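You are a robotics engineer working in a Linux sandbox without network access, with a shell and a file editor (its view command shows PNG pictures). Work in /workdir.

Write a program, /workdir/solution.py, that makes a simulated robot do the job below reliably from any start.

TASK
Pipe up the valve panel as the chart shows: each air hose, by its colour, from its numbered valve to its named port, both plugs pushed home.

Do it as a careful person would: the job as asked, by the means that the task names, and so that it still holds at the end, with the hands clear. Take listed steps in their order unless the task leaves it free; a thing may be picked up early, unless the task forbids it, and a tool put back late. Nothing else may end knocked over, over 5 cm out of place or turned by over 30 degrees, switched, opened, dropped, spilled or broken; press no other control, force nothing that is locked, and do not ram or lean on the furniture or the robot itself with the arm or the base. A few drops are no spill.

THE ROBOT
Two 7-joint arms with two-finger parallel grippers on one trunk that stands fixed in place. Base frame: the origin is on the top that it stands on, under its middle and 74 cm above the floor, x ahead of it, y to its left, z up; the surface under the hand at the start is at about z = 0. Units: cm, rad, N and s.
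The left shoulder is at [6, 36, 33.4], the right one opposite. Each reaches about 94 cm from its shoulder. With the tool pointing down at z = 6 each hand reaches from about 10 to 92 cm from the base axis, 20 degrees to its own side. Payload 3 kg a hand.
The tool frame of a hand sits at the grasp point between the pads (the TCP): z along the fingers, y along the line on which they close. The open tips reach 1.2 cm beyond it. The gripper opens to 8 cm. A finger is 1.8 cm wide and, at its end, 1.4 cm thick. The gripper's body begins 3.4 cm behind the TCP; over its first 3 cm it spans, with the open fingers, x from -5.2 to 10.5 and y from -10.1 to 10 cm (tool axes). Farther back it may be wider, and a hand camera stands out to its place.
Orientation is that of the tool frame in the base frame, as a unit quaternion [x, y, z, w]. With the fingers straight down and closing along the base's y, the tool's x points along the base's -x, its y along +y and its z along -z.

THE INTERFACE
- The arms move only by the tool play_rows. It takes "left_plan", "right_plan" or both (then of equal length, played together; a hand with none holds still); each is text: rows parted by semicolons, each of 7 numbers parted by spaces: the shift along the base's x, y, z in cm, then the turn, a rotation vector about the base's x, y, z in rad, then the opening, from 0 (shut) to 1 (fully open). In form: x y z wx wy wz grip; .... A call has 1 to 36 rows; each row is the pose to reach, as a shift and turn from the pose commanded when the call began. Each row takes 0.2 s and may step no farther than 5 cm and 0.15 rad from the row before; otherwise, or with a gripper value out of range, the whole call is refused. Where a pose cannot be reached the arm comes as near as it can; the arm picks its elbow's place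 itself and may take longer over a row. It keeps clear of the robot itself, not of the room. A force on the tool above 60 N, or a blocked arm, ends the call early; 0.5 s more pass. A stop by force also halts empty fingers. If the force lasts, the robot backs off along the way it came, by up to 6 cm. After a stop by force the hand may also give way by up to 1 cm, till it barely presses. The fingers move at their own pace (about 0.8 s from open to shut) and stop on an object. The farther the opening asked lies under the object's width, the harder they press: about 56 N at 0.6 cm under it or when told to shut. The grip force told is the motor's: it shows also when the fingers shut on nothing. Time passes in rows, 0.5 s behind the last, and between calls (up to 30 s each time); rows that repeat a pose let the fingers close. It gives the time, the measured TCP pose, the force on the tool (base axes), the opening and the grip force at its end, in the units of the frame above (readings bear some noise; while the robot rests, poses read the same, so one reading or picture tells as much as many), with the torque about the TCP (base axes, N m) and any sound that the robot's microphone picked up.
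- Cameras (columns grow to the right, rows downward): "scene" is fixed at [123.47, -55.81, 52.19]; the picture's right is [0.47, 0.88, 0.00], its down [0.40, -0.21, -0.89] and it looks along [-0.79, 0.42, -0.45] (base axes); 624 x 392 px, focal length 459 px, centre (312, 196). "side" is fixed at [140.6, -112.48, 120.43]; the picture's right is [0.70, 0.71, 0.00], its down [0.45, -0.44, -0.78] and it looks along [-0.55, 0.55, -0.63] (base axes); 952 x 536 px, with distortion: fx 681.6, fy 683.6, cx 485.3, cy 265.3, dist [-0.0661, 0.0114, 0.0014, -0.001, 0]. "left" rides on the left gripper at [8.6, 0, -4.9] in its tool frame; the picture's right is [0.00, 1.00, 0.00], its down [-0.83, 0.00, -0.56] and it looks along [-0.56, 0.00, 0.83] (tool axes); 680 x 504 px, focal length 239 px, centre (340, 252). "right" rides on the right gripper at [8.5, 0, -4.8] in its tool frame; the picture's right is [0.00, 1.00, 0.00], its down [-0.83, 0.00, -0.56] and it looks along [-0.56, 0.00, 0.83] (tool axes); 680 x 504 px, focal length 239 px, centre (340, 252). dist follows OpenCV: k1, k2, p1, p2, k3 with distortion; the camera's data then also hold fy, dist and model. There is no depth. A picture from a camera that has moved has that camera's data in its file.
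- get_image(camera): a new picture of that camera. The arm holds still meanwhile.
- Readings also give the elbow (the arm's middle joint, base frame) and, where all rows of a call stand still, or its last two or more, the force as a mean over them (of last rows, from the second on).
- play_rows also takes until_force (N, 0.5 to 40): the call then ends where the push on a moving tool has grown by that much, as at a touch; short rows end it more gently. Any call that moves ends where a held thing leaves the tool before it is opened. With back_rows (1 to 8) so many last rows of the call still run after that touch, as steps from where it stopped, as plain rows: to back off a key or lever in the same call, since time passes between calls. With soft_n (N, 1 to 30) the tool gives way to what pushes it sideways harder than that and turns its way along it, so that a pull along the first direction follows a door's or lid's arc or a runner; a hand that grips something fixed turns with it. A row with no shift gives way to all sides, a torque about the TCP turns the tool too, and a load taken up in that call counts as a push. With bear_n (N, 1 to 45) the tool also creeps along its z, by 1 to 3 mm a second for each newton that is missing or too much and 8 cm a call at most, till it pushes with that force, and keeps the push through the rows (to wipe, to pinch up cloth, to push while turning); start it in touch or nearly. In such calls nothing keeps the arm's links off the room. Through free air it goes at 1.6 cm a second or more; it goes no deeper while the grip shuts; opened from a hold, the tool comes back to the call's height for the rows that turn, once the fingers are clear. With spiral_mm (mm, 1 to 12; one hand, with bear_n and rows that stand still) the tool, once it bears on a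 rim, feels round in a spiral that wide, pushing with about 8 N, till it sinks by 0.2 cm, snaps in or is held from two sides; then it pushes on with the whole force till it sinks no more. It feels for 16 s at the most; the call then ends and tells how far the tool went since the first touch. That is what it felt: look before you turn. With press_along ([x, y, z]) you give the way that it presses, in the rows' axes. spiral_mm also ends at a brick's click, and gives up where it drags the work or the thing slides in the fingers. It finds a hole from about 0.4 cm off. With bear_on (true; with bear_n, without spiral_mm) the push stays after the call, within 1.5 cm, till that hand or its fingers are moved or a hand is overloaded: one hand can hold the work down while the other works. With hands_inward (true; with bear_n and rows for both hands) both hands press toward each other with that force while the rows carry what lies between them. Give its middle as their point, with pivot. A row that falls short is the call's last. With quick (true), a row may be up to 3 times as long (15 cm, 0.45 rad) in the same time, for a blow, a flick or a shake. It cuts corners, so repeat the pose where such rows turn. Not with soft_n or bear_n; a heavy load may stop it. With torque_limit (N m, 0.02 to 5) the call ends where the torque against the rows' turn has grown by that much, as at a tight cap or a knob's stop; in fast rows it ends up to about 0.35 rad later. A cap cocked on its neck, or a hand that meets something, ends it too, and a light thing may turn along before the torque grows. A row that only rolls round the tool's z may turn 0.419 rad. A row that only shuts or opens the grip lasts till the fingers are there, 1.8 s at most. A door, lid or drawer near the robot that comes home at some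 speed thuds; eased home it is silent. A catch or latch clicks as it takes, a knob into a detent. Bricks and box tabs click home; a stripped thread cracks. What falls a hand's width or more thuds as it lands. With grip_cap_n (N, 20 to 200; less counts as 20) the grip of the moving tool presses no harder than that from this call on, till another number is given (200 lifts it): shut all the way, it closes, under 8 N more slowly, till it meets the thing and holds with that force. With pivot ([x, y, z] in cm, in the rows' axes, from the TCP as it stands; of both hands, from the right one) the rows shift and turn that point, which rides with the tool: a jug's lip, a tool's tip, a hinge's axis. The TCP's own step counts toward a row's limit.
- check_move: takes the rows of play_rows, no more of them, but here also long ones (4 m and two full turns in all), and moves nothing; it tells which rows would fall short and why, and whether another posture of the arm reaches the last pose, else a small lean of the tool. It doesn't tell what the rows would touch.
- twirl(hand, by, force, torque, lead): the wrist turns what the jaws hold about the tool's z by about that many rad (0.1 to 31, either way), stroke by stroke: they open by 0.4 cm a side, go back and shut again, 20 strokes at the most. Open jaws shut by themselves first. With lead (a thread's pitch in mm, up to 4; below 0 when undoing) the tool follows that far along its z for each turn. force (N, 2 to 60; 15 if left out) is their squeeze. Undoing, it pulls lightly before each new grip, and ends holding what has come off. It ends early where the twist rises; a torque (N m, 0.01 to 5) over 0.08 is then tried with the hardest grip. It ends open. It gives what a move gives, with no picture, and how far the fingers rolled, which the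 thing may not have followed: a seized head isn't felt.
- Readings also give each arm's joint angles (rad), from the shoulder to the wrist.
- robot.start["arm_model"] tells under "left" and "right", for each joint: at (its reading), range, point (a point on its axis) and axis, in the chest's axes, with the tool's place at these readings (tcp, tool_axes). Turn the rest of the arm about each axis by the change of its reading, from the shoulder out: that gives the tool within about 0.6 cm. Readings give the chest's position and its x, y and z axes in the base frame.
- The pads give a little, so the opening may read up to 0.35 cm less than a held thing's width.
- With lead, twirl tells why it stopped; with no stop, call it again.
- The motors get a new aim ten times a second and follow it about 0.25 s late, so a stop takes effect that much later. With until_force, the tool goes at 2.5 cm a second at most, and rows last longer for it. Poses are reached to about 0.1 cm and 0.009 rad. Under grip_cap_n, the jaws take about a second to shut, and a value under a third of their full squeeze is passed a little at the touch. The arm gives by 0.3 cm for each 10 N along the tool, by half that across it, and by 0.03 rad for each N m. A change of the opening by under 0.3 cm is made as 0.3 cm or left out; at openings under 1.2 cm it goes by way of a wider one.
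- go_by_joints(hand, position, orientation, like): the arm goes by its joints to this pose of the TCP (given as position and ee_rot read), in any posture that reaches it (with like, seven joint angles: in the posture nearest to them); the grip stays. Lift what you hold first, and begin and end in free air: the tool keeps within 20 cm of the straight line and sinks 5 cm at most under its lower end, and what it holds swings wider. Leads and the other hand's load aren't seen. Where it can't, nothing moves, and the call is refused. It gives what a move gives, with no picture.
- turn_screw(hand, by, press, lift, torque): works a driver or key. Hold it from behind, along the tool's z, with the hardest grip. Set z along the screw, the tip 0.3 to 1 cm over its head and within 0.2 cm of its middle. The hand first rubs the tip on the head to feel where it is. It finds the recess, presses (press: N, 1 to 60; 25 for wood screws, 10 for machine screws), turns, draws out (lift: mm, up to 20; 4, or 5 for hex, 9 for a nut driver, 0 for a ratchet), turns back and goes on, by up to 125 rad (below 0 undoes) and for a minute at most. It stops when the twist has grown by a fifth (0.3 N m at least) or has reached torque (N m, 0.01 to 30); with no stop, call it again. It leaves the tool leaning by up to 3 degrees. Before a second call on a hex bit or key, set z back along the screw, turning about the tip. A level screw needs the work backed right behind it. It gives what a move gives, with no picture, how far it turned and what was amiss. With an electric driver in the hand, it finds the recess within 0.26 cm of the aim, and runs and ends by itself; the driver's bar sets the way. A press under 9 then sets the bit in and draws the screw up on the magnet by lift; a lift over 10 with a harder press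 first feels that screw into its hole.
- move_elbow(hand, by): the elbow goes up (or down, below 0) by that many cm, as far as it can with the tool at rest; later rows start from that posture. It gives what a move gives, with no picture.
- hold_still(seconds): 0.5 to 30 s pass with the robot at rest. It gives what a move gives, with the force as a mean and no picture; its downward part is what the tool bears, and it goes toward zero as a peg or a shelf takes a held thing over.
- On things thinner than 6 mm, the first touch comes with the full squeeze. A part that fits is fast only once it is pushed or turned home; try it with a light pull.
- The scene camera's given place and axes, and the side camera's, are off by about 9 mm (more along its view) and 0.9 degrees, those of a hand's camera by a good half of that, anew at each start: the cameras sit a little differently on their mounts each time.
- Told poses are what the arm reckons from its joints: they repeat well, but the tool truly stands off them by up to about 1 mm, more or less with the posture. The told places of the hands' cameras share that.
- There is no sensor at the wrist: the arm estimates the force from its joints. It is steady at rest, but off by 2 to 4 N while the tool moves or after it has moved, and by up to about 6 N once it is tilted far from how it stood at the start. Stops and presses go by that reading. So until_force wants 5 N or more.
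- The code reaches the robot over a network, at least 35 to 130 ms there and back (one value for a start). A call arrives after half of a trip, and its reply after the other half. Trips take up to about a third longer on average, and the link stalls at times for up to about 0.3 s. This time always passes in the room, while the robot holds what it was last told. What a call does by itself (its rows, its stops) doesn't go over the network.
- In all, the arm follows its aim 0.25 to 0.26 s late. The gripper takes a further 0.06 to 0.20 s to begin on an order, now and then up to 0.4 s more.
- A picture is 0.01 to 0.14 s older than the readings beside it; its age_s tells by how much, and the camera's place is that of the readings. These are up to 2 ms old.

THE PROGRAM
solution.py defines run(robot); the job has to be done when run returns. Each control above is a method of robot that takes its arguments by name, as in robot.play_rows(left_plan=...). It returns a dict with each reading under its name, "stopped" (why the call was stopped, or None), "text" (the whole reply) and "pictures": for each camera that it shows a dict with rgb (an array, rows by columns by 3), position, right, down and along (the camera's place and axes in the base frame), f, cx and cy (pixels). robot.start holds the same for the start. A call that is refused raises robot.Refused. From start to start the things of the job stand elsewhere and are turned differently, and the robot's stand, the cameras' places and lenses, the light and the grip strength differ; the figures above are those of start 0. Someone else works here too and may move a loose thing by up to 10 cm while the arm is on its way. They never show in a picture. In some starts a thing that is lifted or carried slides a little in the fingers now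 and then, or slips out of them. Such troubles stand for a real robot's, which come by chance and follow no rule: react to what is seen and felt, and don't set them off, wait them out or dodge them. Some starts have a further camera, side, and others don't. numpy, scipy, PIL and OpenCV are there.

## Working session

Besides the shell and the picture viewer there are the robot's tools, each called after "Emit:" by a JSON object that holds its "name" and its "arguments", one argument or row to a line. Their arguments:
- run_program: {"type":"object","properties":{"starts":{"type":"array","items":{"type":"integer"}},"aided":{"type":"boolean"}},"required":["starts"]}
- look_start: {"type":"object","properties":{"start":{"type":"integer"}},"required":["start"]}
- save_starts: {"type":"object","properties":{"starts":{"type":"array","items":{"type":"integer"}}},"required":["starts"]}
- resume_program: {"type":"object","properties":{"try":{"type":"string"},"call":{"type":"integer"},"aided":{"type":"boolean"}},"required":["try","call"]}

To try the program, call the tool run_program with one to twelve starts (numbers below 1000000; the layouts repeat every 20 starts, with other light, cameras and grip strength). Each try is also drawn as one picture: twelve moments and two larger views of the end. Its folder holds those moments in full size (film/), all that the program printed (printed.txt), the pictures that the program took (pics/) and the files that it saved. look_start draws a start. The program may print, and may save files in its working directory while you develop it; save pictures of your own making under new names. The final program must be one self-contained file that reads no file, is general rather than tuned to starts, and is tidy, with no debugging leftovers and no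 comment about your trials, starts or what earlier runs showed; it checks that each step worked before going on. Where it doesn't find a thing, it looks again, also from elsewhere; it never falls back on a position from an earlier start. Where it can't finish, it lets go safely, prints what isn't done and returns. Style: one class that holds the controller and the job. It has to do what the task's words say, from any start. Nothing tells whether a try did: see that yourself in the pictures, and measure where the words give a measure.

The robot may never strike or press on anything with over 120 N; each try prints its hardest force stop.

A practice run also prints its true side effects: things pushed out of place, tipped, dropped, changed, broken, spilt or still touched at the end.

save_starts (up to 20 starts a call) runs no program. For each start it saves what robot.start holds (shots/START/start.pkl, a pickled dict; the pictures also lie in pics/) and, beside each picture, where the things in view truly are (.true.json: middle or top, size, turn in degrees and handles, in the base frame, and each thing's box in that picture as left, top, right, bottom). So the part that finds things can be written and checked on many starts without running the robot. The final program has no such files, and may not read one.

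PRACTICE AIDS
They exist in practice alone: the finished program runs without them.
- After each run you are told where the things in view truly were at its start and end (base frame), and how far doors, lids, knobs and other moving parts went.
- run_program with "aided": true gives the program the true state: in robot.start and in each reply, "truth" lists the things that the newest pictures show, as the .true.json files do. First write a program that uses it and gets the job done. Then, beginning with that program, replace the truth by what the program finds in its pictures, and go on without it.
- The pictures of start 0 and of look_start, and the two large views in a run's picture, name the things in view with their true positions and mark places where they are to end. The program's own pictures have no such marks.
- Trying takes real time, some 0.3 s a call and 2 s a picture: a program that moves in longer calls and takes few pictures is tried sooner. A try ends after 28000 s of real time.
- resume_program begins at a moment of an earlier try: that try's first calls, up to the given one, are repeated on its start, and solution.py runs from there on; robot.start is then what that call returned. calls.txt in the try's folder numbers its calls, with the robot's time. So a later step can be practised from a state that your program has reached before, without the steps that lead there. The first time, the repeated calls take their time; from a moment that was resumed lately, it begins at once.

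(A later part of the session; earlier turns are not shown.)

View /workdir/tmp/a.png

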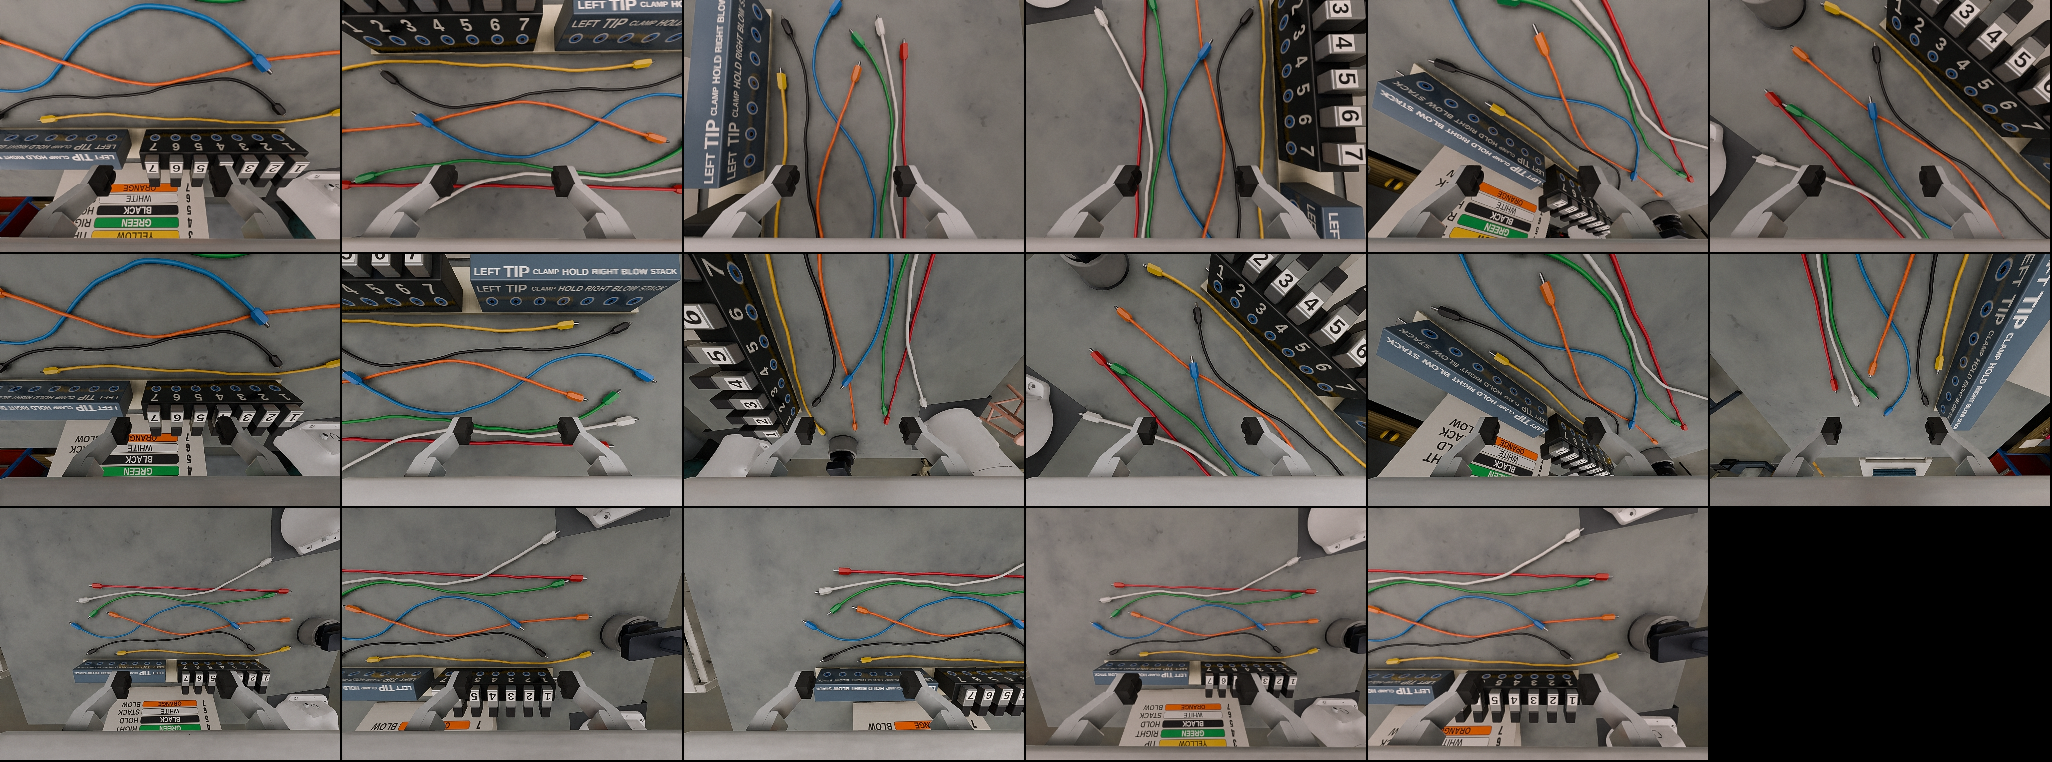

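Emit:
{"name": "run_program", "arguments": {
  "starts": [1,2,4,5,6,7,8,9,10],
  "aided": true
}}

```text
start 1: the program ran to its end; ended at 96 s after 66 calls; force stops 0; side effects: none; picture: runs/008_start1/film.png
truly, at the start (base frame, cm): blue air hose middle [33.5, -12.4, -0.5]; blue hose plug middle [25.5, 18.3, -0.2], turned 130.0 degrees; blue hose plug middle [41.4, -43.1, -0.2], turned -58.0 degrees; red air hose middle [23.8, -12.3, -0.4]; red hose plug middle [10.8, 16.0, -0.2], turned -85.0 degrees; red hose plug middle [33.6, -42.4, -0.2], turned 122.0 degrees; yellow air hose middle [38.9, 2.7, -0.5]; yellow hose plug middle [36.4, 34.3, -0.2], turned -42.0 degrees; yellow hose plug middle [41.4, -28.8, -0.2], turned 180.0 degrees; green air hose middle [23.4, -6.6, -0.2]; green hose plug middle [21.1, 24.1, -0.2], turned -155.0 degrees; green hose plug middle [27.6, -35.6, -0.2], turned -47.0 degrees; black air hose middle [33.5, -5.9, -0.4]; black hose plug middle [31.0, 25.2, -0.2], turned -22.0 degrees; black hose plug middle [38.7, -37.1, -0.2], turned -85.0 degrees; white air hose middle [19.3, -5.6, -0.5]
truly, at the end (base frame, cm): blue air hose middle [33.5, -12.4, -0.5]; blue hose plug middle [25.5, 18.3, -0.2], turned 130.0 degrees; blue hose plug middle [41.4, -43.1, -0.2], turned -58.0 degrees; red air hose middle [23.8, -12.3, -0.4]; red hose plug middle [10.8, 16.0, -0.2], turned -85.0 degrees; red hose plug middle [33.6, -42.4, -0.2], turned 122.0 degrees; yellow air hose middle [38.9, 2.7, -0.5]; yellow hose plug middle [36.4, 34.3, -0.2], turned -42.0 degrees; yellow hose plug middle [41.4, -28.8, -0.2], turned 180.0 degrees; green air hose middle [23.4, -6.6, -0.2]; green hose plug middle [21.1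, 24.1, -0.2], turned -155.0 degrees; green hose plug middle [27.6, -35.6, -0.2], turned -47.0 degrees; black air hose middle [33.5, -5.9, -0.4]; black hose plug middle [31.0, 25.2, -0.2], turned -22.0 degrees; black hose plug middle [38.7, -37.1, -0.2], turned -85.0 degrees; white air hose middle [19.3, -5.6, -0.5]
t 69.0 [39.99 25.59  3.04  4.81  4.2  34.21] {'right', 'left'} [13, 12, 7, 7, 7, 7, 12, 11, 5, 4, 7, 6] rms 0.32 1.1

start 2: the program ran to its end; ended at 97 s after 70 calls; force stops 0; side effects: none; picture: runs/008_start2/film.png
truly, at the start (base frame, cm): blue air hose middle [35.1, 18.4, 0.4]; blue hose plug middle [45.3, 48.2, 0.6], turned -105.0 degrees; blue hose plug middle [22.5, -10.3, 0.6], turned -113.0 degrees; red air hose middle [22.2, 22.6, 0.3]; red hose plug middle [29.4, 53.5, 0.6], turned 106.0 degrees; red hose plug middle [12.9, -7.5, 0.6], turned 56.0 degrees; yellow air hose middle [37.5, 1.5, 0.3]; yellow hose plug middle [47.3, 31.6, 0.6], turned 46.0 degrees; yellow hose plug middle [27.6, -28.7, 0.6], turned 112.0 degrees; green air hose middle [29.9, 10.2, 0.3]; green hose plug middle [35.4, 41.1, 0.6], turned -44.0 degrees; green hose plug middle [23.8, -20.2, 0.6], turned -23.0 degrees; black air hose middle [37.7, 14.2, 0.7]; black hose plug middle [45.3, 44.5, 0.6], turned 36.0 degrees; black hose plug middle [34.3, -16.8, 0.6], turned 142.0 degrees; white air hose middle [19.9, 10.2, 0.5]
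truly, at the end (base frame, cm): blue air hose middle [35.1, 18.4, 0.4]; blue hose plug middle [45.3, 48.2, 0.6], turned -105.0 degrees; blue hose plug middle [22.5, -10.3, 0.6], turned -113.0 degrees; red air hose middle [22.2, 22.6, 0.3]; red hose plug middle [29.4, 53.5, 0.6], turned 106.0 degrees; red hose plug middle [12.9, -7.5, 0.6], turned 56.0 degrees; yellow air hose middle [37.5, 1.5, 0.3]; yellow hose plug middle [47.3, 31.6, 0.6], turned 46.0 degrees; yellow hose plug middle [27.6, -28.7, 0.6], turned 112.0 degrees; green air hose middle [29.9, 10.2, 0.3]; green hose plug middle [35.4, 41.1, 0.6], turned -44.0 degrees; green hose plug middle [23.8, -20.2, 0.6], turned -23.0 degrees; black air hose middle [37.7, 14.2, 0.7]; black hose plug middle [45.3, 44.5, 0.6], turned 36.0 degrees; black hose plug middle [34.3, -16.8, 0.6], turned 142.0 degrees; white air hose middle [19.9, 10.2, 0.5]
t 69.8 [52.27 37.32  3.88  4.53  4.2  34.23] {'right', 'left'} [12, 11, 6, 7, 6, 8, 11, 10, 6, 7, 6, 7] rms 0.28 1.2

start 4: the program ran to its end; ended at 108 s after 68 calls; force stops 0; side effects: none; picture: runs/008_start4/film.png
truly, at the start (base frame, cm): blue air hose middle [42.8, -12.0, 0.0]; blue hose plug middle [72.8, -22.4, 0.3], turned -1.0 degrees; blue hose plug middle [12.8, -1.7, 0.3], turned -4.0 degrees; red air hose middle [46.0, 4.4, 0.0]; red hose plug middle [77.4, 1.6, 0.3], turned 63.0 degrees; red hose plug middle [15.2, 11.3, 0.3], turned -47.0 degrees; yellow air hose middle [63.4, -16.7, 0.1]; yellow hose plug middle [91.1, -29.5, 0.3], turned -62.0 degrees; yellow hose plug middle [32.5, -15.3, 0.3], turned -170.0 degrees; green air hose middle [61.1, -5.5, 0.3]; green hose plug middle [91.0, -15.7, 0.3], turned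 46.0 degrees; green hose plug middle [31.2, 4.6, 0.3], turned -32.0 degrees; black air hose middle [49.2, -12.7, 0.2]; black hose plug middle [80.0, -17.8, 0.3], turned -91.0 degrees; black hose plug middle [18.2, -7.6, 0.3], turned 40.0 degrees; white air hose middle [46.4, 0.3, 0.0]
truly, at the end (base frame, cm): blue air hose middle [42.8, -12.0, 0.0]; blue hose plug middle [72.8, -22.4, 0.3], turned -1.0 degrees; blue hose plug middle [12.8, -1.7, 0.3], turned -4.0 degrees; red air hose middle [46.0, 4.4, 0.0]; red hose plug middle [77.4, 1.6, 0.3], turned 63.0 degrees; red hose plug middle [15.2, 11.3, 0.3], turned -47.0 degrees; yellow air hose middle [63.4, -16.7, 0.1]; yellow hose plug middle [91.1, -29.5, 0.3], turned -62.0 degrees; yellow hose plug middle [32.5, -15.3, 0.3], turned -170.0 degrees; green air hose middle [61.1, -5.5, 0.3]; green hose plug middle [91.0, -15.7, 0.3], turned 46.0 degrees; green hose plug middle [31.2, 4.6, 0.3], turned -32.0 degrees; black air hose middle [49.2, -12.7, 0.2]; black hose plug middle [80.0, -17.8, 0.3], turned -91.0 degrees; black hose plug middle [18.2, -7.6, 0.3], turned 40.0 degrees; white air hose middle [46.4, 0.3, 0.0]
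t 68.1 [ 80.13 -27.26   3.64   2.92   4.2   34.18] {'left', 'right'} [11, 11, 7, 7, 7, 6, 10, 11, 6, 7, 7, 6] rms 3.09 42.7

start 5: the program ran to its end; ended at 102 s after 66 calls; force stops 0; side effects: none; picture: runs/008_start5/film.png
truly, at the start (base frame, cm): blue air hose middle [39.0, -15.0, -0.4]; blue hose plug middle [7.8, -9.9, -0.1], turned 161.0 degrees; blue hose plug middle [69.9, -21.8, -0.1], turned -107.0 degrees; red air hose middle [50.5, -32.7, -0.4]; red hose plug middle [25.4, -15.6, 0.0], turned -33.0 degrees; red hose plug middle [78.4, -34.3, -0.1], turned -83.0 degrees; yellow air hose middle [54.1, -11.2, -0.4]; yellow hose plug middle [25.0, -1.3, -0.1], turned 29.0 degrees; yellow hose plug middle [84.1, -17.7, -0.1], turned 59.0 degrees; green air hose middle [48.4, -17.1, -0.3]; green hose plug middle [17.5, -10.6, -0.1], turned -166.0 degrees; green hose plug middle [79.1, -24.6, -0.1], turned 180.0 degrees; black air hose middle [42.7, -4.5, -0.4]; black hose plug middle [13.4, 2.9, -0.1], turned -71.0 degrees; black hose plug middle [72.3, -8.8, -0.1], turned -93.0 degrees; white air hose middle [44.9, -23.6, -0.4]
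truly, at the end (base frame, cm): blue air hose middle [39.0, -15.0, -0.4]; blue hose plug middle [7.8, -9.9, -0.1], turned 161.0 degrees; blue hose plug middle [69.9, -21.8, -0.1], turned -107.0 degrees; red air hose middle [50.5, -32.7, -0.4]; red hose plug middle [25.4, -15.6, 0.0], turned -33.0 degrees; red hose plug middle [78.4, -34.3, -0.1], turned -83.0 degrees; yellow air hose middle [54.1, -11.2, -0.4]; yellow hose plug middle [25.0, -1.3, -0.1], turned 29.0 degrees; yellow hose plug middle [84.1, -17.7, -0.1], turned 59.0 degrees; green air hose middle [48.4, -17.1, -0.3]; green hose plug middle [17.5, -10.6, -0.1], turned -166.0 degrees; green hose plug middle [79.1, -24.6, -0.1], turned 180.0 degrees; black air hose middle [42.7, -4.5, -0.4]; black hose plug middle [13.4, 2.9, -0.1], turned -71.0 degrees; black hose plug middle [72.3, -8.8, -0.1], turned -93.0 degrees; white air hose middle [44.9, -23.6, -0.4]
t 73.3 [19.74  5.84  3.22  6.05  4.2  34.21] {'left', 'right'} [11, 11, 7, 6, 7, 7, 9, 11, 6, 7, 7, 6] rms 0.37 0.8

start 6: the program ran to its end; ended at 98 s after 64 calls; force stops 0; side effects: none; picture: runs/008_start6/film.png
truly, at the start (base frame, cm): blue air hose middle [50.1, -12.8, 0.3]; blue hose plug middle [19.2, -11.6, 0.6], turned -118.0 degrees; blue hose plug middle [78.0, -25.1, 0.6], turned -48.0 degrees; red air hose middle [36.6, -26.6, 0.2]; red hose plug middle [10.4, -11.8, 0.6], turned -135.0 degrees; red hose plug middle [65.5, -27.0, 0.6], turned -118.0 degrees; yellow air hose middle [37.3, -0.9, 0.2]; yellow hose plug middle [7.3, 9.3, 0.6], turned 145.0 degrees; yellow hose plug middle [67.2, -10.8, 0.6], turned -133.0 degrees; green air hose middle [57.6, -20.1, 0.2]; green hose plug middle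 [29.7, -12.6, 0.6], turned 111.0 degrees; green hose plug middle [88.1, -15.5, 0.6], turned 68.0 degrees; black air hose middle [55.1, -6.4, 0.4]; black hose plug middle [24.5, 1.3, 0.6], turned -153.0 degrees; black hose plug middle [86.3, -11.3, 0.6], turned 143.0 degrees; white air hose middle [42.9, -6.9, 0.6]
truly, at the end (base frame, cm): blue air hose middle [50.1, -12.8, 0.3]; blue hose plug middle [19.2, -11.6, 0.6], turned -118.0 degrees; blue hose plug middle [78.0, -25.1, 0.6], turned -48.0 degrees; red air hose middle [36.6, -26.6, 0.2]; red hose plug middle [10.4, -11.8, 0.6], turned -135.0 degrees; red hose plug middle [65.5, -27.0, 0.6], turned -118.0 degrees; yellow air hose middle [37.3, -0.9, 0.2]; yellow hose plug middle [7.3, 9.3, 0.6], turned 145.0 degrees; yellow hose plug middle [67.2, -10.8, 0.6], turned -133.0 degrees; green air hose middle [57.6, -20.1, 0.2]; green hose plug middle [29.7, -12.6, 0.6], turned 111.0 degrees; green hose plug middle [88.1, -15.5, 0.6], turned 68.0 degrees; black air hose middle [55.1, -6.4, 0.4]; black hose plug middle [24.5, 1.3, 0.6], turned -153.0 degrees; black hose plug middle [86.3, -11.3, 0.6], turned 143.0 degrees; white air hose middle [42.9, -6.9, 0.6]
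t 72.7 [22.64  6.77  3.93  6.11  4.2  34.2 ] {'right', 'left'} [11, 10, 6, 6, 7, 7, 13, 11, 5, 7, 7, 6] rms 0.44 1.1

start 7: the program ran to its end; ended at 94 s after 59 calls; force stops 0; side effects: none; picture: runs/008_start7/film.png
truly, at the start (base frame, cm): blue air hose middle [34.7, -27.2, 0.0]; blue hose plug middle [26.1, 1.2, 0.1], turned 0.0 degrees; blue hose plug middle [42.8, -56.3, 0.1], turned 156.0 degrees; red air hose middle [15.8, -6.8, -0.3]; red hose plug middle [15.7, 22.4, 0.1], turned -33.0 degrees; red hose plug middle [17.1, -36.5, 0.1], turned -3.0 degrees; yellow air hose middle [36.6, -6.3, -0.1]; yellow hose plug middle [37.6, 25.2, 0.1], turned 162.0 degrees; yellow hose plug middle [34.9, -37.9, 0.1], turned -89.0 degrees; green air hose middle [26.0, -15.1, -0.3]; green hose plug middle [21.8, 16.2, 0.1], turned -177.0 degrees; green hose plug middle [30.7, -46.4, 0.1], turned 9.0 degrees; black air hose middle [37.9, -20.0, -0.2]; black hose plug middle [34.2, 11.5, 0.1], turned -10.0 degrees; black hose plug middle [41.2, -51.5, 0.1], turned 169.0 degrees; white air hose middle [24.2, -23.5, -0.3]
truly, at the end (base frame, cm): blue air hose middle [34.7, -27.2, 0.0]; blue hose plug middle [26.1, 1.2, 0.1], turned 0.0 degrees; blue hose plug middle [42.8, -56.3, 0.1], turned 156.0 degrees; red air hose middle [15.8, -6.8, -0.3]; red hose plug middle [15.7, 22.4, 0.1], turned -33.0 degrees; red hose plug middle [17.1, -36.5, 0.1], turned -3.0 degrees; yellow air hose middle [36.6, -6.3, -0.1]; yellow hose plug middle [37.6, 25.2, 0.1], turned 162.0 degrees; yellow hose plug middle [34.9, -37.9, 0.1], turned -89.0 degrees; green air hose middle [26.0, -15.1, -0.3]; green hose plug middle [21.8, 16.2, 0.1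], turned -177.0 degrees; green hose plug middle [30.7, -46.4, 0.1], turned 9.0 degrees; black air hose middle [37.9, -20.0, -0.2]; black hose plug middle [34.2, 11.5, 0.1], turned -10.0 degrees; black hose plug middle [41.2, -51.5, 0.1], turned 169.0 degrees; white air hose middle [24.2, -23.5, -0.3]
t 74.4 [39.29 12.91  3.36  4.83  4.2  34.23] {'left', 'right'} [12, 10, 7, 5, 7, 7, 12, 8, 6, 5, 7, 5] rms 5.22 50.0
no view left 52 0

start 8: the program ran to its end; ended at 96 s after 70 calls; force stops 0; side effects: none; picture: runs/008_start8/film.png
truly, at the start (base frame, cm): blue air hose middle [43.4, 5.6, -0.2]; blue hose plug middle [52.5, 35.7, 0.1], turned -44.0 degrees; blue hose plug middle [36.1, -25.1, 0.1], turned 15.0 degrees; red air hose middle [12.6, 7.0, -0.2]; red hose plug middle [25.4, 34.3, 0.1], turned -56.0 degrees; red hose plug middle [0.6, -21.1, 0.1], turned -47.0 degrees; yellow air hose middle [39.1, -0.1, 0.1]; yellow hose plug middle [39.3, 27.0, 0.2], turned -41.0 degrees; yellow hose plug middle [25.5, -27.3, 0.1], turned -59.0 degrees; green air hose middle [19.5, 5.5, -0.2]; green hose plug middle [35.1, 32.2, 0.1], turned -17.0 degrees; green hose plug middle [16.9, -23.2, 0.1], turned -140.0 degrees; black air hose middle [38.1, -1.9, -0.2]; black hose plug middle [44.7, 29.1, 0.1], turned 49.0 degrees; black hose plug middle [31.4, -32.9, 0.1], turned 101.0 degrees; white air hose middle [23.6, 14.1, -0.1]
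truly, at the end (base frame, cm): blue air hose middle [43.4, 5.6, -0.2]; blue hose plug middle [52.5, 35.7, 0.1], turned -44.0 degrees; blue hose plug middle [36.1, -25.1, 0.1], turned 15.0 degrees; red air hose middle [12.6, 7.0, -0.2]; red hose plug middle [25.4, 34.3, 0.1], turned -56.0 degrees; red hose plug middle [0.6, -21.1, 0.1], turned -47.0 degrees; yellow air hose middle [39.1, -0.1, 0.1]; yellow hose plug middle [39.3, 27.0, 0.2], turned -41.0 degrees; yellow hose plug middle [25.5, -27.3, 0.1], turned -59.0 degrees; green air hose middle [19.5, 5.5, -0.2]; green hose plug middle [35.1, 32.2, 0.1], turned -17.0 degrees; green hose plug middle [16.9, -23.2, 0.1], turned -140.0 degrees; black air hose middle [38.1, -1.9, -0.2]; black hose plug middle [44.7, 29.1, 0.1], turned 49.0 degrees; black hose plug middle [31.4, -32.9, 0.1], turned 101.0 degrees; white air hose middle [23.6, 14.1, -0.1]
t 73.2 [50.36 27.48  3.33  4.49  4.2  34.21] {'left', 'right'} [13, 11, 6, 7, 6, 7, 12, 11, 7, 7, 7, 6] rms 0.6 2.0

start 9: the program ran to its end; ended at 102 s after 72 calls; force stops 0; side effects: none; picture: runs/008_start9/film.png
truly, at the start (base frame, cm): blue air hose middle [31.9, 2.5, -0.3]; blue hose plug middle [21.2, 28.0, 0.1], turned -123.0 degrees; blue hose plug middle [36.6, -27.2, 0.1], turned -141.0 degrees; red air hose middle [19.0, -6.8, -0.2]; red hose plug middle [9.2, 23.1, 0.1], turned 75.0 degrees; red hose plug middle [26.3, -36.7, 0.1], turned -6.0 degrees; yellow air hose middle [34.9, -0.7, -0.3]; yellow hose plug middle [34.7, 30.5, 0.1], turned 37.0 degrees; yellow hose plug middle [39.9, -31.0, 0.1], turned -141.0 degrees; green air hose middle [31.9, -19.7, -0.3]; green hose plug middle [24.5, 11.1, 0.1],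 turned 99.0 degrees; green hose plug middle [39.5, -50.5, 0.1], turned 101.0 degrees; black air hose middle [41.4, -7.4, -0.3]; black hose plug middle [36.6, 23.9, 0.1], turned 164.0 degrees; black hose plug middle [46.3, -38.8, 0.1], turned 97.0 degrees; white air hose middle [21.3, -9.3, -0.3]
truly, at the end (base frame, cm): blue air hose middle [31.9, 2.5, -0.3]; blue hose plug middle [21.2, 28.0, 0.1], turned -123.0 degrees; blue hose plug middle [36.6, -27.2, 0.1], turned -141.0 degrees; red air hose middle [19.0, -6.8, -0.2]; red hose plug middle [9.2, 23.1, 0.1], turned 75.0 degrees; red hose plug middle [26.3, -36.7, 0.1], turned -6.0 degrees; yellow air hose middle [34.9, -0.7, -0.3]; yellow hose plug middle [34.7, 30.5, 0.1], turned 37.0 degrees; yellow hose plug middle [39.9, -31.0, 0.1], turned -141.0 degrees; green air hose middle [31.9, -19.7, -0.3]; green hose plug middle [24.5, 11.1, 0.1], turned 99.0 degrees; green hose plug middle [39.5, -50.5, 0.1], turned 101.0 degrees; black air hose middle [41.4, -7.4, -0.3]; black hose plug middle [36.6, 23.9, 0.1], turned 164.0 degrees; black hose plug middle [46.3, -38.8, 0.1], turned 97.0 degrees; white air hose middle [21.3, -9.3, -0.3]
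t 70.4 [40.72 22.64  3.44  4.88  4.19 34.21] {'left', 'right'} [12, 5, 6, 6, 7, 7, 12, 11, 7, 5, 7, 5] rms 3.72 49.8

start 10: the program ran to its end; ended at 100 s after 67 calls; force stops 0; side effects: none; picture: runs/008_start10/film.png
truly, at the start (base frame, cm): blue air hose middle [32.3, 18.3, -0.1]; blue hose plug middle [36.7, 49.7, 0.3], turned -159.0 degrees; blue hose plug middle [27.9, -13.1, 0.3], turned 88.0 degrees; red air hose middle [21.3, 28.1, -0.1]; red hose plug middle [32.8, 56.4, 0.3], turned -53.0 degrees; red hose plug middle [10.7, -1.2, 0.3], turned -6.0 degrees; yellow air hose middle [45.4, 23.8, 0.0]; yellow hose plug middle [47.4, 54.7, 0.3], turned 161.0 degrees; yellow hose plug middle [34.8, -5.6, 0.3], turned -113.0 degrees; green air hose middle [26.2, 10.8, 0.1]; green hose plug middle [29.4, 40.4, 0.3], turned 27.0 degrees; green hose plug middle [12.0, -16.0, 0.3], turned 166.0 degrees; black air hose middle [38.3, 9.6, -0.1]; black hose plug middle [41.6, 40.4, 0.3], turned -36.0 degrees; black hose plug middle [31.4, -20.0, 0.3], turned 12.0 degrees; white air hose middle [20.4, 23.1, 0.1]
truly, at the end (base frame, cm): blue air hose middle [32.3, 18.3, -0.1]; blue hose plug middle [36.7, 49.7, 0.3], turned -159.0 degrees; blue hose plug middle [27.9, -13.1, 0.3], turned 88.0 degrees; red air hose middle [21.3, 28.1, -0.1]; red hose plug middle [32.8, 56.4, 0.3], turned -53.0 degrees; red hose plug middle [10.7, -1.2, 0.3], turned -6.0 degrees; yellow air hose middle [45.4, 23.8, 0.0]; yellow hose plug middle [47.4, 54.7, 0.3], turned 161.0 degrees; yellow hose plug middle [34.8, -5.6, 0.3], turned -113.0 degrees; green air hose middle [26.2, 10.8, 0.1]; green hose plug middle [29.4, 40.4, 0.3], turned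 27.0 degrees; green hose plug middle [12.0, -16.0, 0.3], turned 166.0 degrees; black air hose middle [38.3, 9.6, -0.1]; black hose plug middle [41.6, 40.4, 0.3], turned -36.0 degrees; black hose plug middle [31.4, -20.0, 0.3], turned 12.0 degrees; white air hose middle [20.4, 23.1, 0.1]
t 80.8 [51.47 45.58  3.57  4.57  4.2  34.17] {'right', 'left'} [12, 11, 7, 6, 5, 7, 13, 11, 6, 7, 6, 6] rms 0.44 1.7
no view right 8 0
```

Emit:
{"name": "run_program", "arguments": {
  "starts": [11,12,13,14,15,16,17,18,19],
  "aided": true
}}

```text
start 11: the program ran to its end; ended at 96 s after 62 calls; force stops 0; side effects: none; picture: runs/009_start11/film.png
truly, at the start (base frame, cm): blue air hose middle [35.6, -10.7, -0.4]; blue hose plug middle [6.2, -10.5, -0.2], turned -83.0 degrees; blue hose plug middle [65.6, -16.5, -0.2], turned 8.0 degrees; red air hose middle [46.6, -27.5, -0.5]; red hose plug middle [15.7, -26.3, -0.2], turned 32.0 degrees; red hose plug middle [76.3, -36.3, -0.2], turned -167.0 degrees; yellow air hose middle [41.8, -3.8, -0.5]; yellow hose plug middle [12.5, 7.5, -0.2], turned 178.0 degrees; yellow hose plug middle [72.0, -9.1, -0.2], turned -96.0 degrees; green air hose middle [50.4, -21.1, -0.5]; green hose plug middle [20.1, -13.6, -0.2], turned -135.0 degrees; green hose plug middle [81.2, -22.9, -0.2], turned -136.0 degrees; black air hose middle [51.4, -10.5, -0.5]; black hose plug middle [22.3, 1.2, -0.2], turned -92.0 degrees; black hose plug middle [81.1, -20.5, -0.2], turned 53.0 degrees; white air hose middle [44.6, -23.1, -0.3]
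truly, at the end (base frame, cm): blue air hose middle [35.6, -10.7, -0.4]; blue hose plug middle [6.2, -10.5, -0.2], turned -83.0 degrees; blue hose plug middle [65.6, -16.5, -0.2], turned 8.0 degrees; red air hose middle [46.6, -27.5, -0.5]; red hose plug middle [15.7, -26.3, -0.2], turned 32.0 degrees; red hose plug middle [76.3, -36.3, -0.2], turned -167.0 degrees; yellow air hose middle [41.8, -3.8, -0.5]; yellow hose plug middle [12.5, 7.5, -0.2], turned 178.0 degrees; yellow hose plug middle [72.0, -9.1, -0.2], turned -96.0 degrees; green air hose middle [50.4, -21.1, -0.5]; green hose plug middle [20.1, -13.6, -0.2], turned -135.0 degrees; green hose plug middle [81.2, -22.9, -0.2], turned -136.0 degrees; black air hose middle [51.4, -10.5, -0.5]; black hose plug middle [22.3, 1.2, -0.2], turned -92.0 degrees; black hose plug middle [81.1, -20.5, -0.2], turned 53.0 degrees; white air hose middle [44.6, -23.1, -0.3]
t 74.5 [22.97  5.95  3.07  6.04  4.2  34.21] {'left', 'right'} [10, 9, 6, 7, 7, 7, 12, 11, 5, 7, 6, 6] rms 0.36 2.0
no view left 52 0

start 12: the program ran to its end; ended at 97 s after 69 calls; force stops 0; side effects: none; picture: runs/009_start12/film.png
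truly, at the start (base frame, cm): blue air hose middle [31.2, -4.9, -0.1]; blue hose plug middle [30.7, 23.2, 0.0], turned -29.0 degrees; blue hose plug middle [24.1, -31.3, 0.0], turned -124.0 degrees; red air hose middle [24.0, 7.1, -0.3]; red hose plug middle [36.0, 35.6, 0.0], turned -29.0 degrees; red hose plug middle [12.3, -21.6, 0.0], turned -40.0 degrees; yellow air hose middle [38.2, -11.3, -0.2]; yellow hose plug middle [39.0, 20.0, 0.0], turned -37.0 degrees; yellow hose plug middle [36.7, -42.3, 0.0], turned 85.0 degrees; green air hose middle [27.0, -17.6, -0.2]; green hose plug middle [21.2, 13.1, 0.1], turned -75.0 degrees; green hose plug middle [23.5, -48.2, 0.0], turned 15.0 degrees; black air hose middle [35.3, -2.6, -0.1]; black hose plug middle [38.6, 25.3, 0.1], turned -143.0 degrees; black hose plug middle [31.5, -31.4, 0.0], turned -133.0 degrees; white air hose middle [22.5, -2.0, -0.2]
truly, at the end (base frame, cm): blue air hose middle [31.2, -4.9, -0.1]; blue hose plug middle [30.7, 23.2, 0.0], turned -29.0 degrees; blue hose plug middle [24.1, -31.3, 0.0], turned -124.0 degrees; red air hose middle [24.0, 7.1, -0.3]; red hose plug middle [36.0, 35.6, 0.0], turned -29.0 degrees; red hose plug middle [12.3, -21.6, 0.0], turned -40.0 degrees; yellow air hose middle [38.2, -11.3, -0.2]; yellow hose plug middle [39.0, 20.0, 0.0], turned -37.0 degrees; yellow hose plug middle [36.7, -42.3, 0.0], turned 85.0 degrees; green air hose middle [27.0, -17.6, -0.2]; green hose plug middle [21.2, 13.1, 0.1], turned -75.0 degrees; green hose plug middle [23.5, -48.2, 0.0], turned 15.0 degrees; black air hose middle [35.3, -2.6, -0.1]; black hose plug middle [38.6, 25.3, 0.1], turned -143.0 degrees; black hose plug middle [31.5, -31.4, 0.0], turned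 -133.0 degrees; white air hose middle [22.5, -2.0, -0.2]
t 66.9 [46.16 24.29  3.16  4.61  4.21 34.28] {'left', 'right'} [13, 11, 7, 7, 7, 7, 12, 11, 6, 6, 7, 7] rms 0.5 1.7

start 13: the program ran to its end; ended at 98 s after 66 calls; force stops 0; side effects: none; picture: runs/009_start13/film.png
truly, at the start (base frame, cm): blue air hose middle [39.0, -0.8, -0.2]; blue hose plug middle [29.9, 28.1, 0.1], turned -135.0 degrees; blue hose plug middle [38.1, -32.0, 0.1], turned 3.0 degrees; red air hose middle [16.2, -9.9, -0.2]; red hose plug middle [17.4, 17.1, 0.1], turned -62.0 degrees; red hose plug middle [17.5, -39.2, 0.1], turned -42.0 degrees; yellow air hose middle [34.9, -12.0, -0.2]; yellow hose plug middle [35.3, 17.3, 0.1], turned -37.0 degrees; yellow hose plug middle [37.1, -42.9, 0.1], turned -157.0 degrees; green air hose middle [27.3, -4.6, -0.2]; green hose plug middle [22.2, 26.3, 0.1], turned -17.0 degrees; green hose plug middle [31.9, -35.7, 0.1], turned -140.0 degrees; black air hose middle [43.5, -13.4, -0.2]; black hose plug middle [39.6, 18.1, 0.1], turned -98.0 degrees; black hose plug middle [46.6, -44.9, 0.1], turned -3.0 degrees; white air hose middle [22.3, -19.5, -0.2]
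truly, at the end (base frame, cm): blue air hose middle [39.0, -0.8, -0.2]; blue hose plug middle [29.9, 28.1, 0.1], turned -135.0 degrees; blue hose plug middle [38.1, -32.0, 0.1], turned 3.0 degrees; red air hose middle [16.2, -9.9, -0.2]; red hose plug middle [17.4, 17.1, 0.1], turned -62.0 degrees; red hose plug middle [17.5, -39.2, 0.1], turned -42.0 degrees; yellow air hose middle [34.9, -12.0, -0.2]; yellow hose plug middle [35.3, 17.3, 0.1], turned -37.0 degrees; yellow hose plug middle [37.1, -42.9, 0.1], turned -157.0 degrees; green air hose middle [27.3, -4.6, -0.2]; green hose plug middle [22.2, 26.3, 0.1], turned -17.0 degrees; green hose plug middle [31.9, -35.7, 0.1], turned -140.0 degrees; black air hose middle [43.5, -13.4, -0.2]; black hose plug middle [39.6, 18.1, 0.1], turned -98.0 degrees; black hose plug middle [46.6, -44.9, 0.1], turned -3.0 degrees; white air hose middle [22.3, -19.5, -0.2]
t 73.9 [41.8  19.81  3.44  4.86  4.19 34.18] {'left', 'right'} [8, 7, 7, 7, 7, 7, 6, 11, 6, 5, 7, 5] rms 0.34 1.3

start 14: the program ran to its end; ended at 95 s after 64 calls; force stops 0; side effects: none; picture: runs/009_start14/film.png
truly, at the start (base frame, cm): blue air hose middle [30.3, -12.7, -0.5]; blue hose plug middle [25.4, 17.4, -0.2], turned -1.0 degrees; blue hose plug middle [33.3, -43.1, -0.2], turned 0.0 degrees; red air hose middle [22.0, -12.6, -0.5]; red hose plug middle [18.9, 18.0, -0.2], turned 110.0 degrees; red hose plug middle [25.3, -42.7, -0.2], turned -147.0 degrees; yellow air hose middle [38.6, -23.2, -0.5]; yellow hose plug middle [32.9, 7.9, -0.2], turned 102.0 degrees; yellow hose plug middle [39.2, -54.2, -0.2], turned 18.0 degrees; green air hose middle [30.7, -21.3, -0.4]; green hose plug middle [25.8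, 9.7, -0.2], turned -111.0 degrees; green hose plug middle [32.5, -52.7, -0.2], turned 24.0 degrees; black air hose middle [42.1, -9.1, -0.5]; black hose plug middle [37.5, 22.2, -0.2], turned 136.0 degrees; black hose plug middle [46.6, -40.4, -0.2], turned 142.0 degrees; white air hose middle [26.3, -27.4, -0.4]
truly, at the end (base frame, cm): blue air hose middle [30.3, -12.7, -0.5]; blue hose plug middle [25.4, 17.4, -0.2], turned -1.0 degrees; blue hose plug middle [33.3, -43.1, -0.2], turned 0.0 degrees; red air hose middle [22.0, -12.6, -0.5]; red hose plug middle [18.9, 18.0, -0.2], turned 110.0 degrees; red hose plug middle [25.3, -42.7, -0.2], turned -147.0 degrees; yellow air hose middle [38.6, -23.2, -0.5]; yellow hose plug middle [32.9, 7.9, -0.2], turned 102.0 degrees; yellow hose plug middle [39.2, -54.2, -0.2], turned 18.0 degrees; green air hose middle [30.7, -21.3, -0.4]; green hose plug middle [25.8, 9.7, -0.2], turned -111.0 degrees; green hose plug middle [32.5, -52.7, -0.2], turned 24.0 degrees; black air hose middle [42.1, -9.1, -0.5]; black hose plug middle [37.5, 22.2, -0.2], turned 136.0 degrees; black hose plug middle [46.6, -40.4, -0.2], turned 142.0 degrees; white air hose middle [26.3, -27.4, -0.4]
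t 74.4 [41.   13.28  3.11  4.88  4.19 34.18] {'right', 'left'} [11, 11, 6, 6, 7, 7, 13, 8, 6, 5, 7, 8] rms 0.43 1.6
no view left 52 0

start 15: the program crashed; ended at 63 s after 39 calls; force stops 0; side effects: none; picture: runs/009_start15/film.png
truly, at the start (base frame, cm): blue air hose middle [48.6, -11.4, 0.3]; blue hose plug middle [17.4, -8.4, 0.7], turned -112.0 degrees; blue hose plug middle [79.9, -12.2, 0.7], turned -143.0 degrees; red air hose middle [53.6, -28.2, 0.3]; red hose plug middle [24.8, -21.9, 0.7], turned 48.0 degrees; red hose plug middle [84.8, -28.7, 0.7], turned 79.0 degrees; yellow air hose middle [56.0, -6.1, 0.3]; yellow hose plug middle [24.4, -4.7, 0.7], turned 147.0 degrees; yellow hose plug middle [87.6, -8.6, 0.7], turned -144.0 degrees; green air hose middle [38.8, -17.5, 0.4]; green hose plug middle [7.1, -17.6, 0.7], turned -142.0 degrees; green hose plug middle [70.1, -14.6, 0.7], turned -142.0 degrees; black air hose middle [57.2, -1.5, 0.3]; black hose plug middle [25.6, 1.1, 0.7], turned 13.0 degrees; black hose plug middle [88.8, -4.0, 0.7], turned 23.0 degrees; white air hose middle [38.5, -16.6, 0.3]
truly, at the end (base frame, cm): blue air hose middle [48.6, -11.4, 0.3]; blue hose plug middle [17.4, -8.4, 0.7], turned -112.0 degrees; blue hose plug middle [79.9, -12.2, 0.7], turned -143.0 degrees; red air hose middle [53.6, -28.2, 0.3]; red hose plug middle [24.8, -21.9, 0.7], turned 48.0 degrees; red hose plug middle [84.8, -28.7, 0.7], turned 79.0 degrees; yellow air hose middle [56.0, -6.1, 0.3]; yellow hose plug middle [24.4, -4.7, 0.7], turned 147.0 degrees; yellow hose plug middle [87.6, -8.6, 0.7], turned -144.0 degrees; green air hose middle [38.8, -17.5, 0.4]; green hose plug middle [7.1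, -17.6, 0.7], turned -142.0 degrees; green hose plug middle [70.1, -14.6, 0.7], turned -142.0 degrees; black air hose middle [57.2, -1.5, 0.3]; black hose plug middle [25.6, 1.1, 0.7], turned 13.0 degrees; black hose plug middle [88.8, -4.0, 0.7], turned 23.0 degrees; white air hose middle [38.5, -16.6, 0.3]
Traceback (most recent call last):
  File "solution.py", line 539, in run
    j.calibrate(h)
    ~~~~~~~~~~~^^^
  File "solution.py", line 480, in calibrate
    if not self.go(hand, self.vantage(hand, stand.eye, stand.tool)):
           ~~~~~~~^^^^^^^^^^^^^^^^^^^^^^^^^^^^^^^^^^^^^^^^^^^^^^^^^
  File "solution.py", line 434, in go
    if abs(self.posture(arm) - posture).max() > near \
           ~~~~~~~~~~~~~~~~~~^~~~~~~~~
TypeError: unsupported operand type(s) for -: 'float' and 'NoneType'

start 16: the program ran to its end; ended at 104 s after 70 calls; force stops 0; side effects: none; picture: runs/009_start16/film.png
truly, at the start (base frame, cm): blue air hose middle [29.8, -7.0, -0.3]; blue hose plug middle [28.8, 22.4, 0.0], turned -26.0 degrees; blue hose plug middle [34.1, -37.0, 0.0], turned -18.0 degrees; red air hose middle [20.3, -16.5, -0.3]; red hose plug middle [16.3, 14.9, 0.0], turned 138.0 degrees; red hose plug middle [26.2, -47.3, 0.0], turned 178.0 degrees; yellow air hose middle [34.5, -15.9, -0.1]; yellow hose plug middle [32.4, 13.5, 0.1], turned -123.0 degrees; yellow hose plug middle [43.6, -45.9, 0.0], turned 50.0 degrees; green air hose middle [26.4, 0.1, 0.0]; green hose plug middle [15.3, 27.7, 0.1], turned -63.0 degrees; green hose plug middle [34.4, -29.3, 0.0], turned 25.0 degrees; black air hose middle [37.6, 3.4, -0.3]; black hose plug middle [33.4, 34.9, 0.0], turned 81.0 degrees; black hose plug middle [41.7, -28.0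, 0.0], turned 92.0 degrees; white air hose middle [26.0, -9.3, -0.3]
truly, at the end (base frame, cm): blue air hose middle [29.8, -7.0, -0.3]; blue hose plug middle [28.8, 22.4, 0.0], turned -26.0 degrees; blue hose plug middle [34.1, -37.0, 0.0], turned -18.0 degrees; red air hose middle [20.3, -16.5, -0.3]; red hose plug middle [16.3, 14.9, 0.0], turned 138.0 degrees; red hose plug middle [26.2, -47.3, 0.0], turned 178.0 degrees; yellow air hose middle [34.5, -15.9, -0.1]; yellow hose plug middle [32.4, 13.5, 0.1], turned -123.0 degrees; yellow hose plug middle [43.6, -45.9, 0.0], turned 50.0 degrees; green air hose middle [26.4, 0.1, 0.0]; green hose plug middle [34.4, -29.3, 0.0], turned 25.0 degrees; black air hose middle [37.6, 3.4, -0.3]; black hose plug middle [33.4, 34.9, 0.0], turned 81.0 degrees; black hose plug middle [41.7, -28.0, 0.0], turned 92.0 degrees; white air hose middle [26.0, -9.3, -0.3]; white hose plug middle [20.4, 21.7, 0.0], turned 159.0 degrees
t 75.1 [41.05 24.45  3.3   4.87  4.2  34.2 ] {'left', 'right'} [13, 11, 6, 7, 7, 7, 12, 11, 6, 6, 7, 7] rms 0.2 0.6

start 17: the program ran to its end; ended at 90 s after 64 calls; force stops 0; side effects: none; picture: runs/009_start17/film.png
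truly, at the start (base frame, cm): blue air hose middle [33.8, -26.1, 0.1]; blue hose plug middle [27.7, 4.8, 0.5], turned 82.0 degrees; blue hose plug middle [35.3, -57.4, 0.5], turned -66.0 degrees; red air hose middle [24.6, -9.2, 0.2]; red hose plug middle [23.2, 22.4, 0.5], turned -102.0 degrees; red hose plug middle [22.2, -40.6, 0.5], turned -95.0 degrees; yellow air hose middle [36.5, -14.3, 0.1]; yellow hose plug middle [31.0, 16.8, 0.5], turned -139.0 degrees; yellow hose plug middle [46.1, -44.2, 0.5], turned -167.0 degrees; green air hose middle [28.5, -20.4, 0.3]; green hose plug middle [18.6, 9.6, 0.5], turned 53.0 degrees; green hose plug middle [33.8, -51.2, 0.5], turned -151.0 degrees; black air hose middle [41.6, -3.8, 0.1]; black hose plug middle [33.9, 26.9, 0.5], turned 87.0 degrees; black hose plug middle [49.0, -34.5, 0.5], turned 47.0 degrees; white air hose middle [22.2, -21.0, 0.1]
truly, at the end (base frame, cm): blue air hose middle [33.8, -26.1, 0.1]; blue hose plug middle [27.7, 4.8, 0.5], turned 82.0 degrees; blue hose plug middle [35.3, -57.4, 0.5], turned -66.0 degrees; red air hose middle [24.6, -9.2, 0.2]; red hose plug middle [23.2, 22.4, 0.5], turned -102.0 degrees; red hose plug middle [22.2, -40.6, 0.5], turned -95.0 degrees; yellow air hose middle [36.5, -14.3, 0.1]; yellow hose plug middle [31.0, 16.8, 0.5], turned -139.0 degrees; yellow hose plug middle [46.1, -44.2, 0.5], turned -167.0 degrees; green air hose middle [28.5, -20.4, 0.3]; green hose plug middle [18.6, 9.6, 0.5], turned 53.0 degrees; green hose plug middle [33.8, -51.2, 0.5], turned -151.0 degrees; black air hose middle [41.6, -3.8, 0.1]; black hose plug middle [33.9, 26.9, 0.5], turned 87.0 degrees; black hose plug middle [49.0, -34.5, 0.5], turned 47.0 degrees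; white air hose middle [22.2, -21.0, 0.1]
t 71.3 [40.49 16.57  3.84  4.92  4.19 34.14] {'right', 'left'} [13, 11, 6, 6, 7, 7, 13, 11, 6, 6, 7, 5] rms 0.4 1.3
no view left 52 0

start 18: the program ran to its end; ended at 92 s after 65 calls; force stops 0; side effects: none; picture: runs/009_start18/film.png
truly, at the start (base frame, cm): blue air hose middle [30.9, -1.4, 0.8]; blue hose plug middle [31.7, 29.9, 0.7], turned -105.0 degrees; blue hose plug middle [32.8, -32.8, 0.7], turned 146.0 degrees; red air hose middle [19.0, 5.7, 0.5]; red hose plug middle [28.4, 35.3, 0.7], turned 149.0 degrees; red hose plug middle [13.3, -24.7, 0.7], turned 60.0 degrees; yellow air hose middle [33.3, 3.8, 0.4]; yellow hose plug middle [40.5, 34.5, 0.7], turned 106.0 degrees; yellow hose plug middle [28.3, -27.3, 0.7], turned 83.0 degrees; green air hose middle [29.1, 14.2, 0.3]; green hose plug middle [32.2, 45.8, 0.7], turned -97.0 degrees; green hose plug middle [26.1, -17.4, 0.7], turned -98.0 degrees; black air hose middle [44.1, 10.8, 0.3]; black hose plug middle [48.7, 42.0, 0.7], turned 121.0 degrees; black hose plug middle [40.9, -20.4, 0.7], turned 14.0 degrees; white air hose middle [22.8, -2.3, 0.3]
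truly, at the end (base frame, cm): blue air hose middle [30.9, -1.4, 0.8]; blue hose plug middle [31.7, 29.9, 0.7], turned -105.0 degrees; blue hose plug middle [32.8, -32.8, 0.7], turned 146.0 degrees; red air hose middle [19.0, 5.7, 0.5]; red hose plug middle [28.4, 35.3, 0.7], turned 149.0 degrees; red hose plug middle [13.3, -24.7, 0.7], turned 60.0 degrees; yellow air hose middle [33.3, 3.8, 0.4]; yellow hose plug middle [40.5, 34.5, 0.7], turned 106.0 degrees; yellow hose plug middle [28.3, -27.3, 0.7], turned 83.0 degrees; green air hose middle [29.1, 14.2, 0.3]; green hose plug middle [32.2, 45.8, 0.7], turned -97.0 degrees; green hose plug middle [26.1, -17.4, 0.7], turned -98.0 degrees; black air hose middle [44.1, 10.8, 0.3]; black hose plug middle [48.7, 42.0, 0.7], turned 121.0 degrees; black hose plug middle [40.9, -20.4, 0.7], turned 14.0 degrees; white air hose middle [22.8, -2.3, 0.3]
t 67.7 [49.59 37.89  4.    4.61  4.2  34.22] {'left', 'right'} [12, 11, 6, 7, 6, 8, 12, 11, 5, 7, 7, 6] rms 0.43 1.7

start 19: the program ran to its end; ended at 95 s after 59 calls; force stops 0; side effects: none; picture: runs/009_start19/film.png
truly, at the start (base frame, cm): blue air hose middle [36.4, -12.9, 0.2]; blue hose plug middle [10.8, 0.8, 0.5], turned 23.0 degrees; blue hose plug middle [66.9, -19.7, 0.5], turned -38.0 degrees; red air hose middle [37.9, -30.5, 0.2]; red hose plug middle [10.9, -16.0, 0.5], turned 48.0 degrees; red hose plug middle [68.6, -35.6, 0.5], turned -120.0 degrees; yellow air hose middle [46.0, -8.0, 0.2]; yellow hose plug middle [17.4, 4.7, 0.5], turned 153.0 degrees; yellow hose plug middle [74.9, -10.9, 0.5], turned -35.0 degrees; green air hose middle [52.9, -20.5, 0.2]; green hose plug middle [22.0, -14.0, 0.5], turned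 -115.0 degrees; green hose plug middle [83.9, -25.1, 0.5], turned -100.0 degrees; black air hose middle [58.7, -6.3, 0.2]; black hose plug middle [28.6, 1.8, 0.5], turned 175.0 degrees; black hose plug middle [88.9, -13.3, 0.5], turned 75.0 degrees; white air hose middle [51.7, -26.0, 0.2]
truly, at the end (base frame, cm): blue air hose middle [36.4, -12.9, 0.2]; blue hose plug middle [10.8, 0.8, 0.5], turned 23.0 degrees; blue hose plug middle [66.9, -19.7, 0.5], turned -38.0 degrees; red air hose middle [37.9, -30.5, 0.2]; red hose plug middle [10.9, -16.0, 0.5], turned 48.0 degrees; red hose plug middle [68.6, -35.6, 0.5], turned -120.0 degrees; yellow air hose middle [46.0, -8.0, 0.2]; yellow hose plug middle [17.4, 4.7, 0.5], turned 153.0 degrees; yellow hose plug middle [74.9, -10.9, 0.5], turned -35.0 degrees; green air hose middle [52.9, -20.5, 0.2]; green hose plug middle [22.0, -14.0, 0.5], turned -115.0 degrees; green hose plug middle [83.9, -25.1, 0.5], turned -100.0 degrees; black air hose middle [58.7, -6.3, 0.2]; black hose plug middle [28.6, 1.8, 0.5], turned 175.0 degrees; black hose plug middle [88.9, -13.3, 0.5], turned 75.0 degrees; white air hose middle [51.7, -26.0, 0.2]
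t 74.8 [22.87  5.91  3.79  6.08  4.2  34.24] {'right', 'left'} [12, 11, 7, 6, 7, 7, 10, 11, 6, 7, 7, 6] rms 0.35 0.9
no view left 52 0
```

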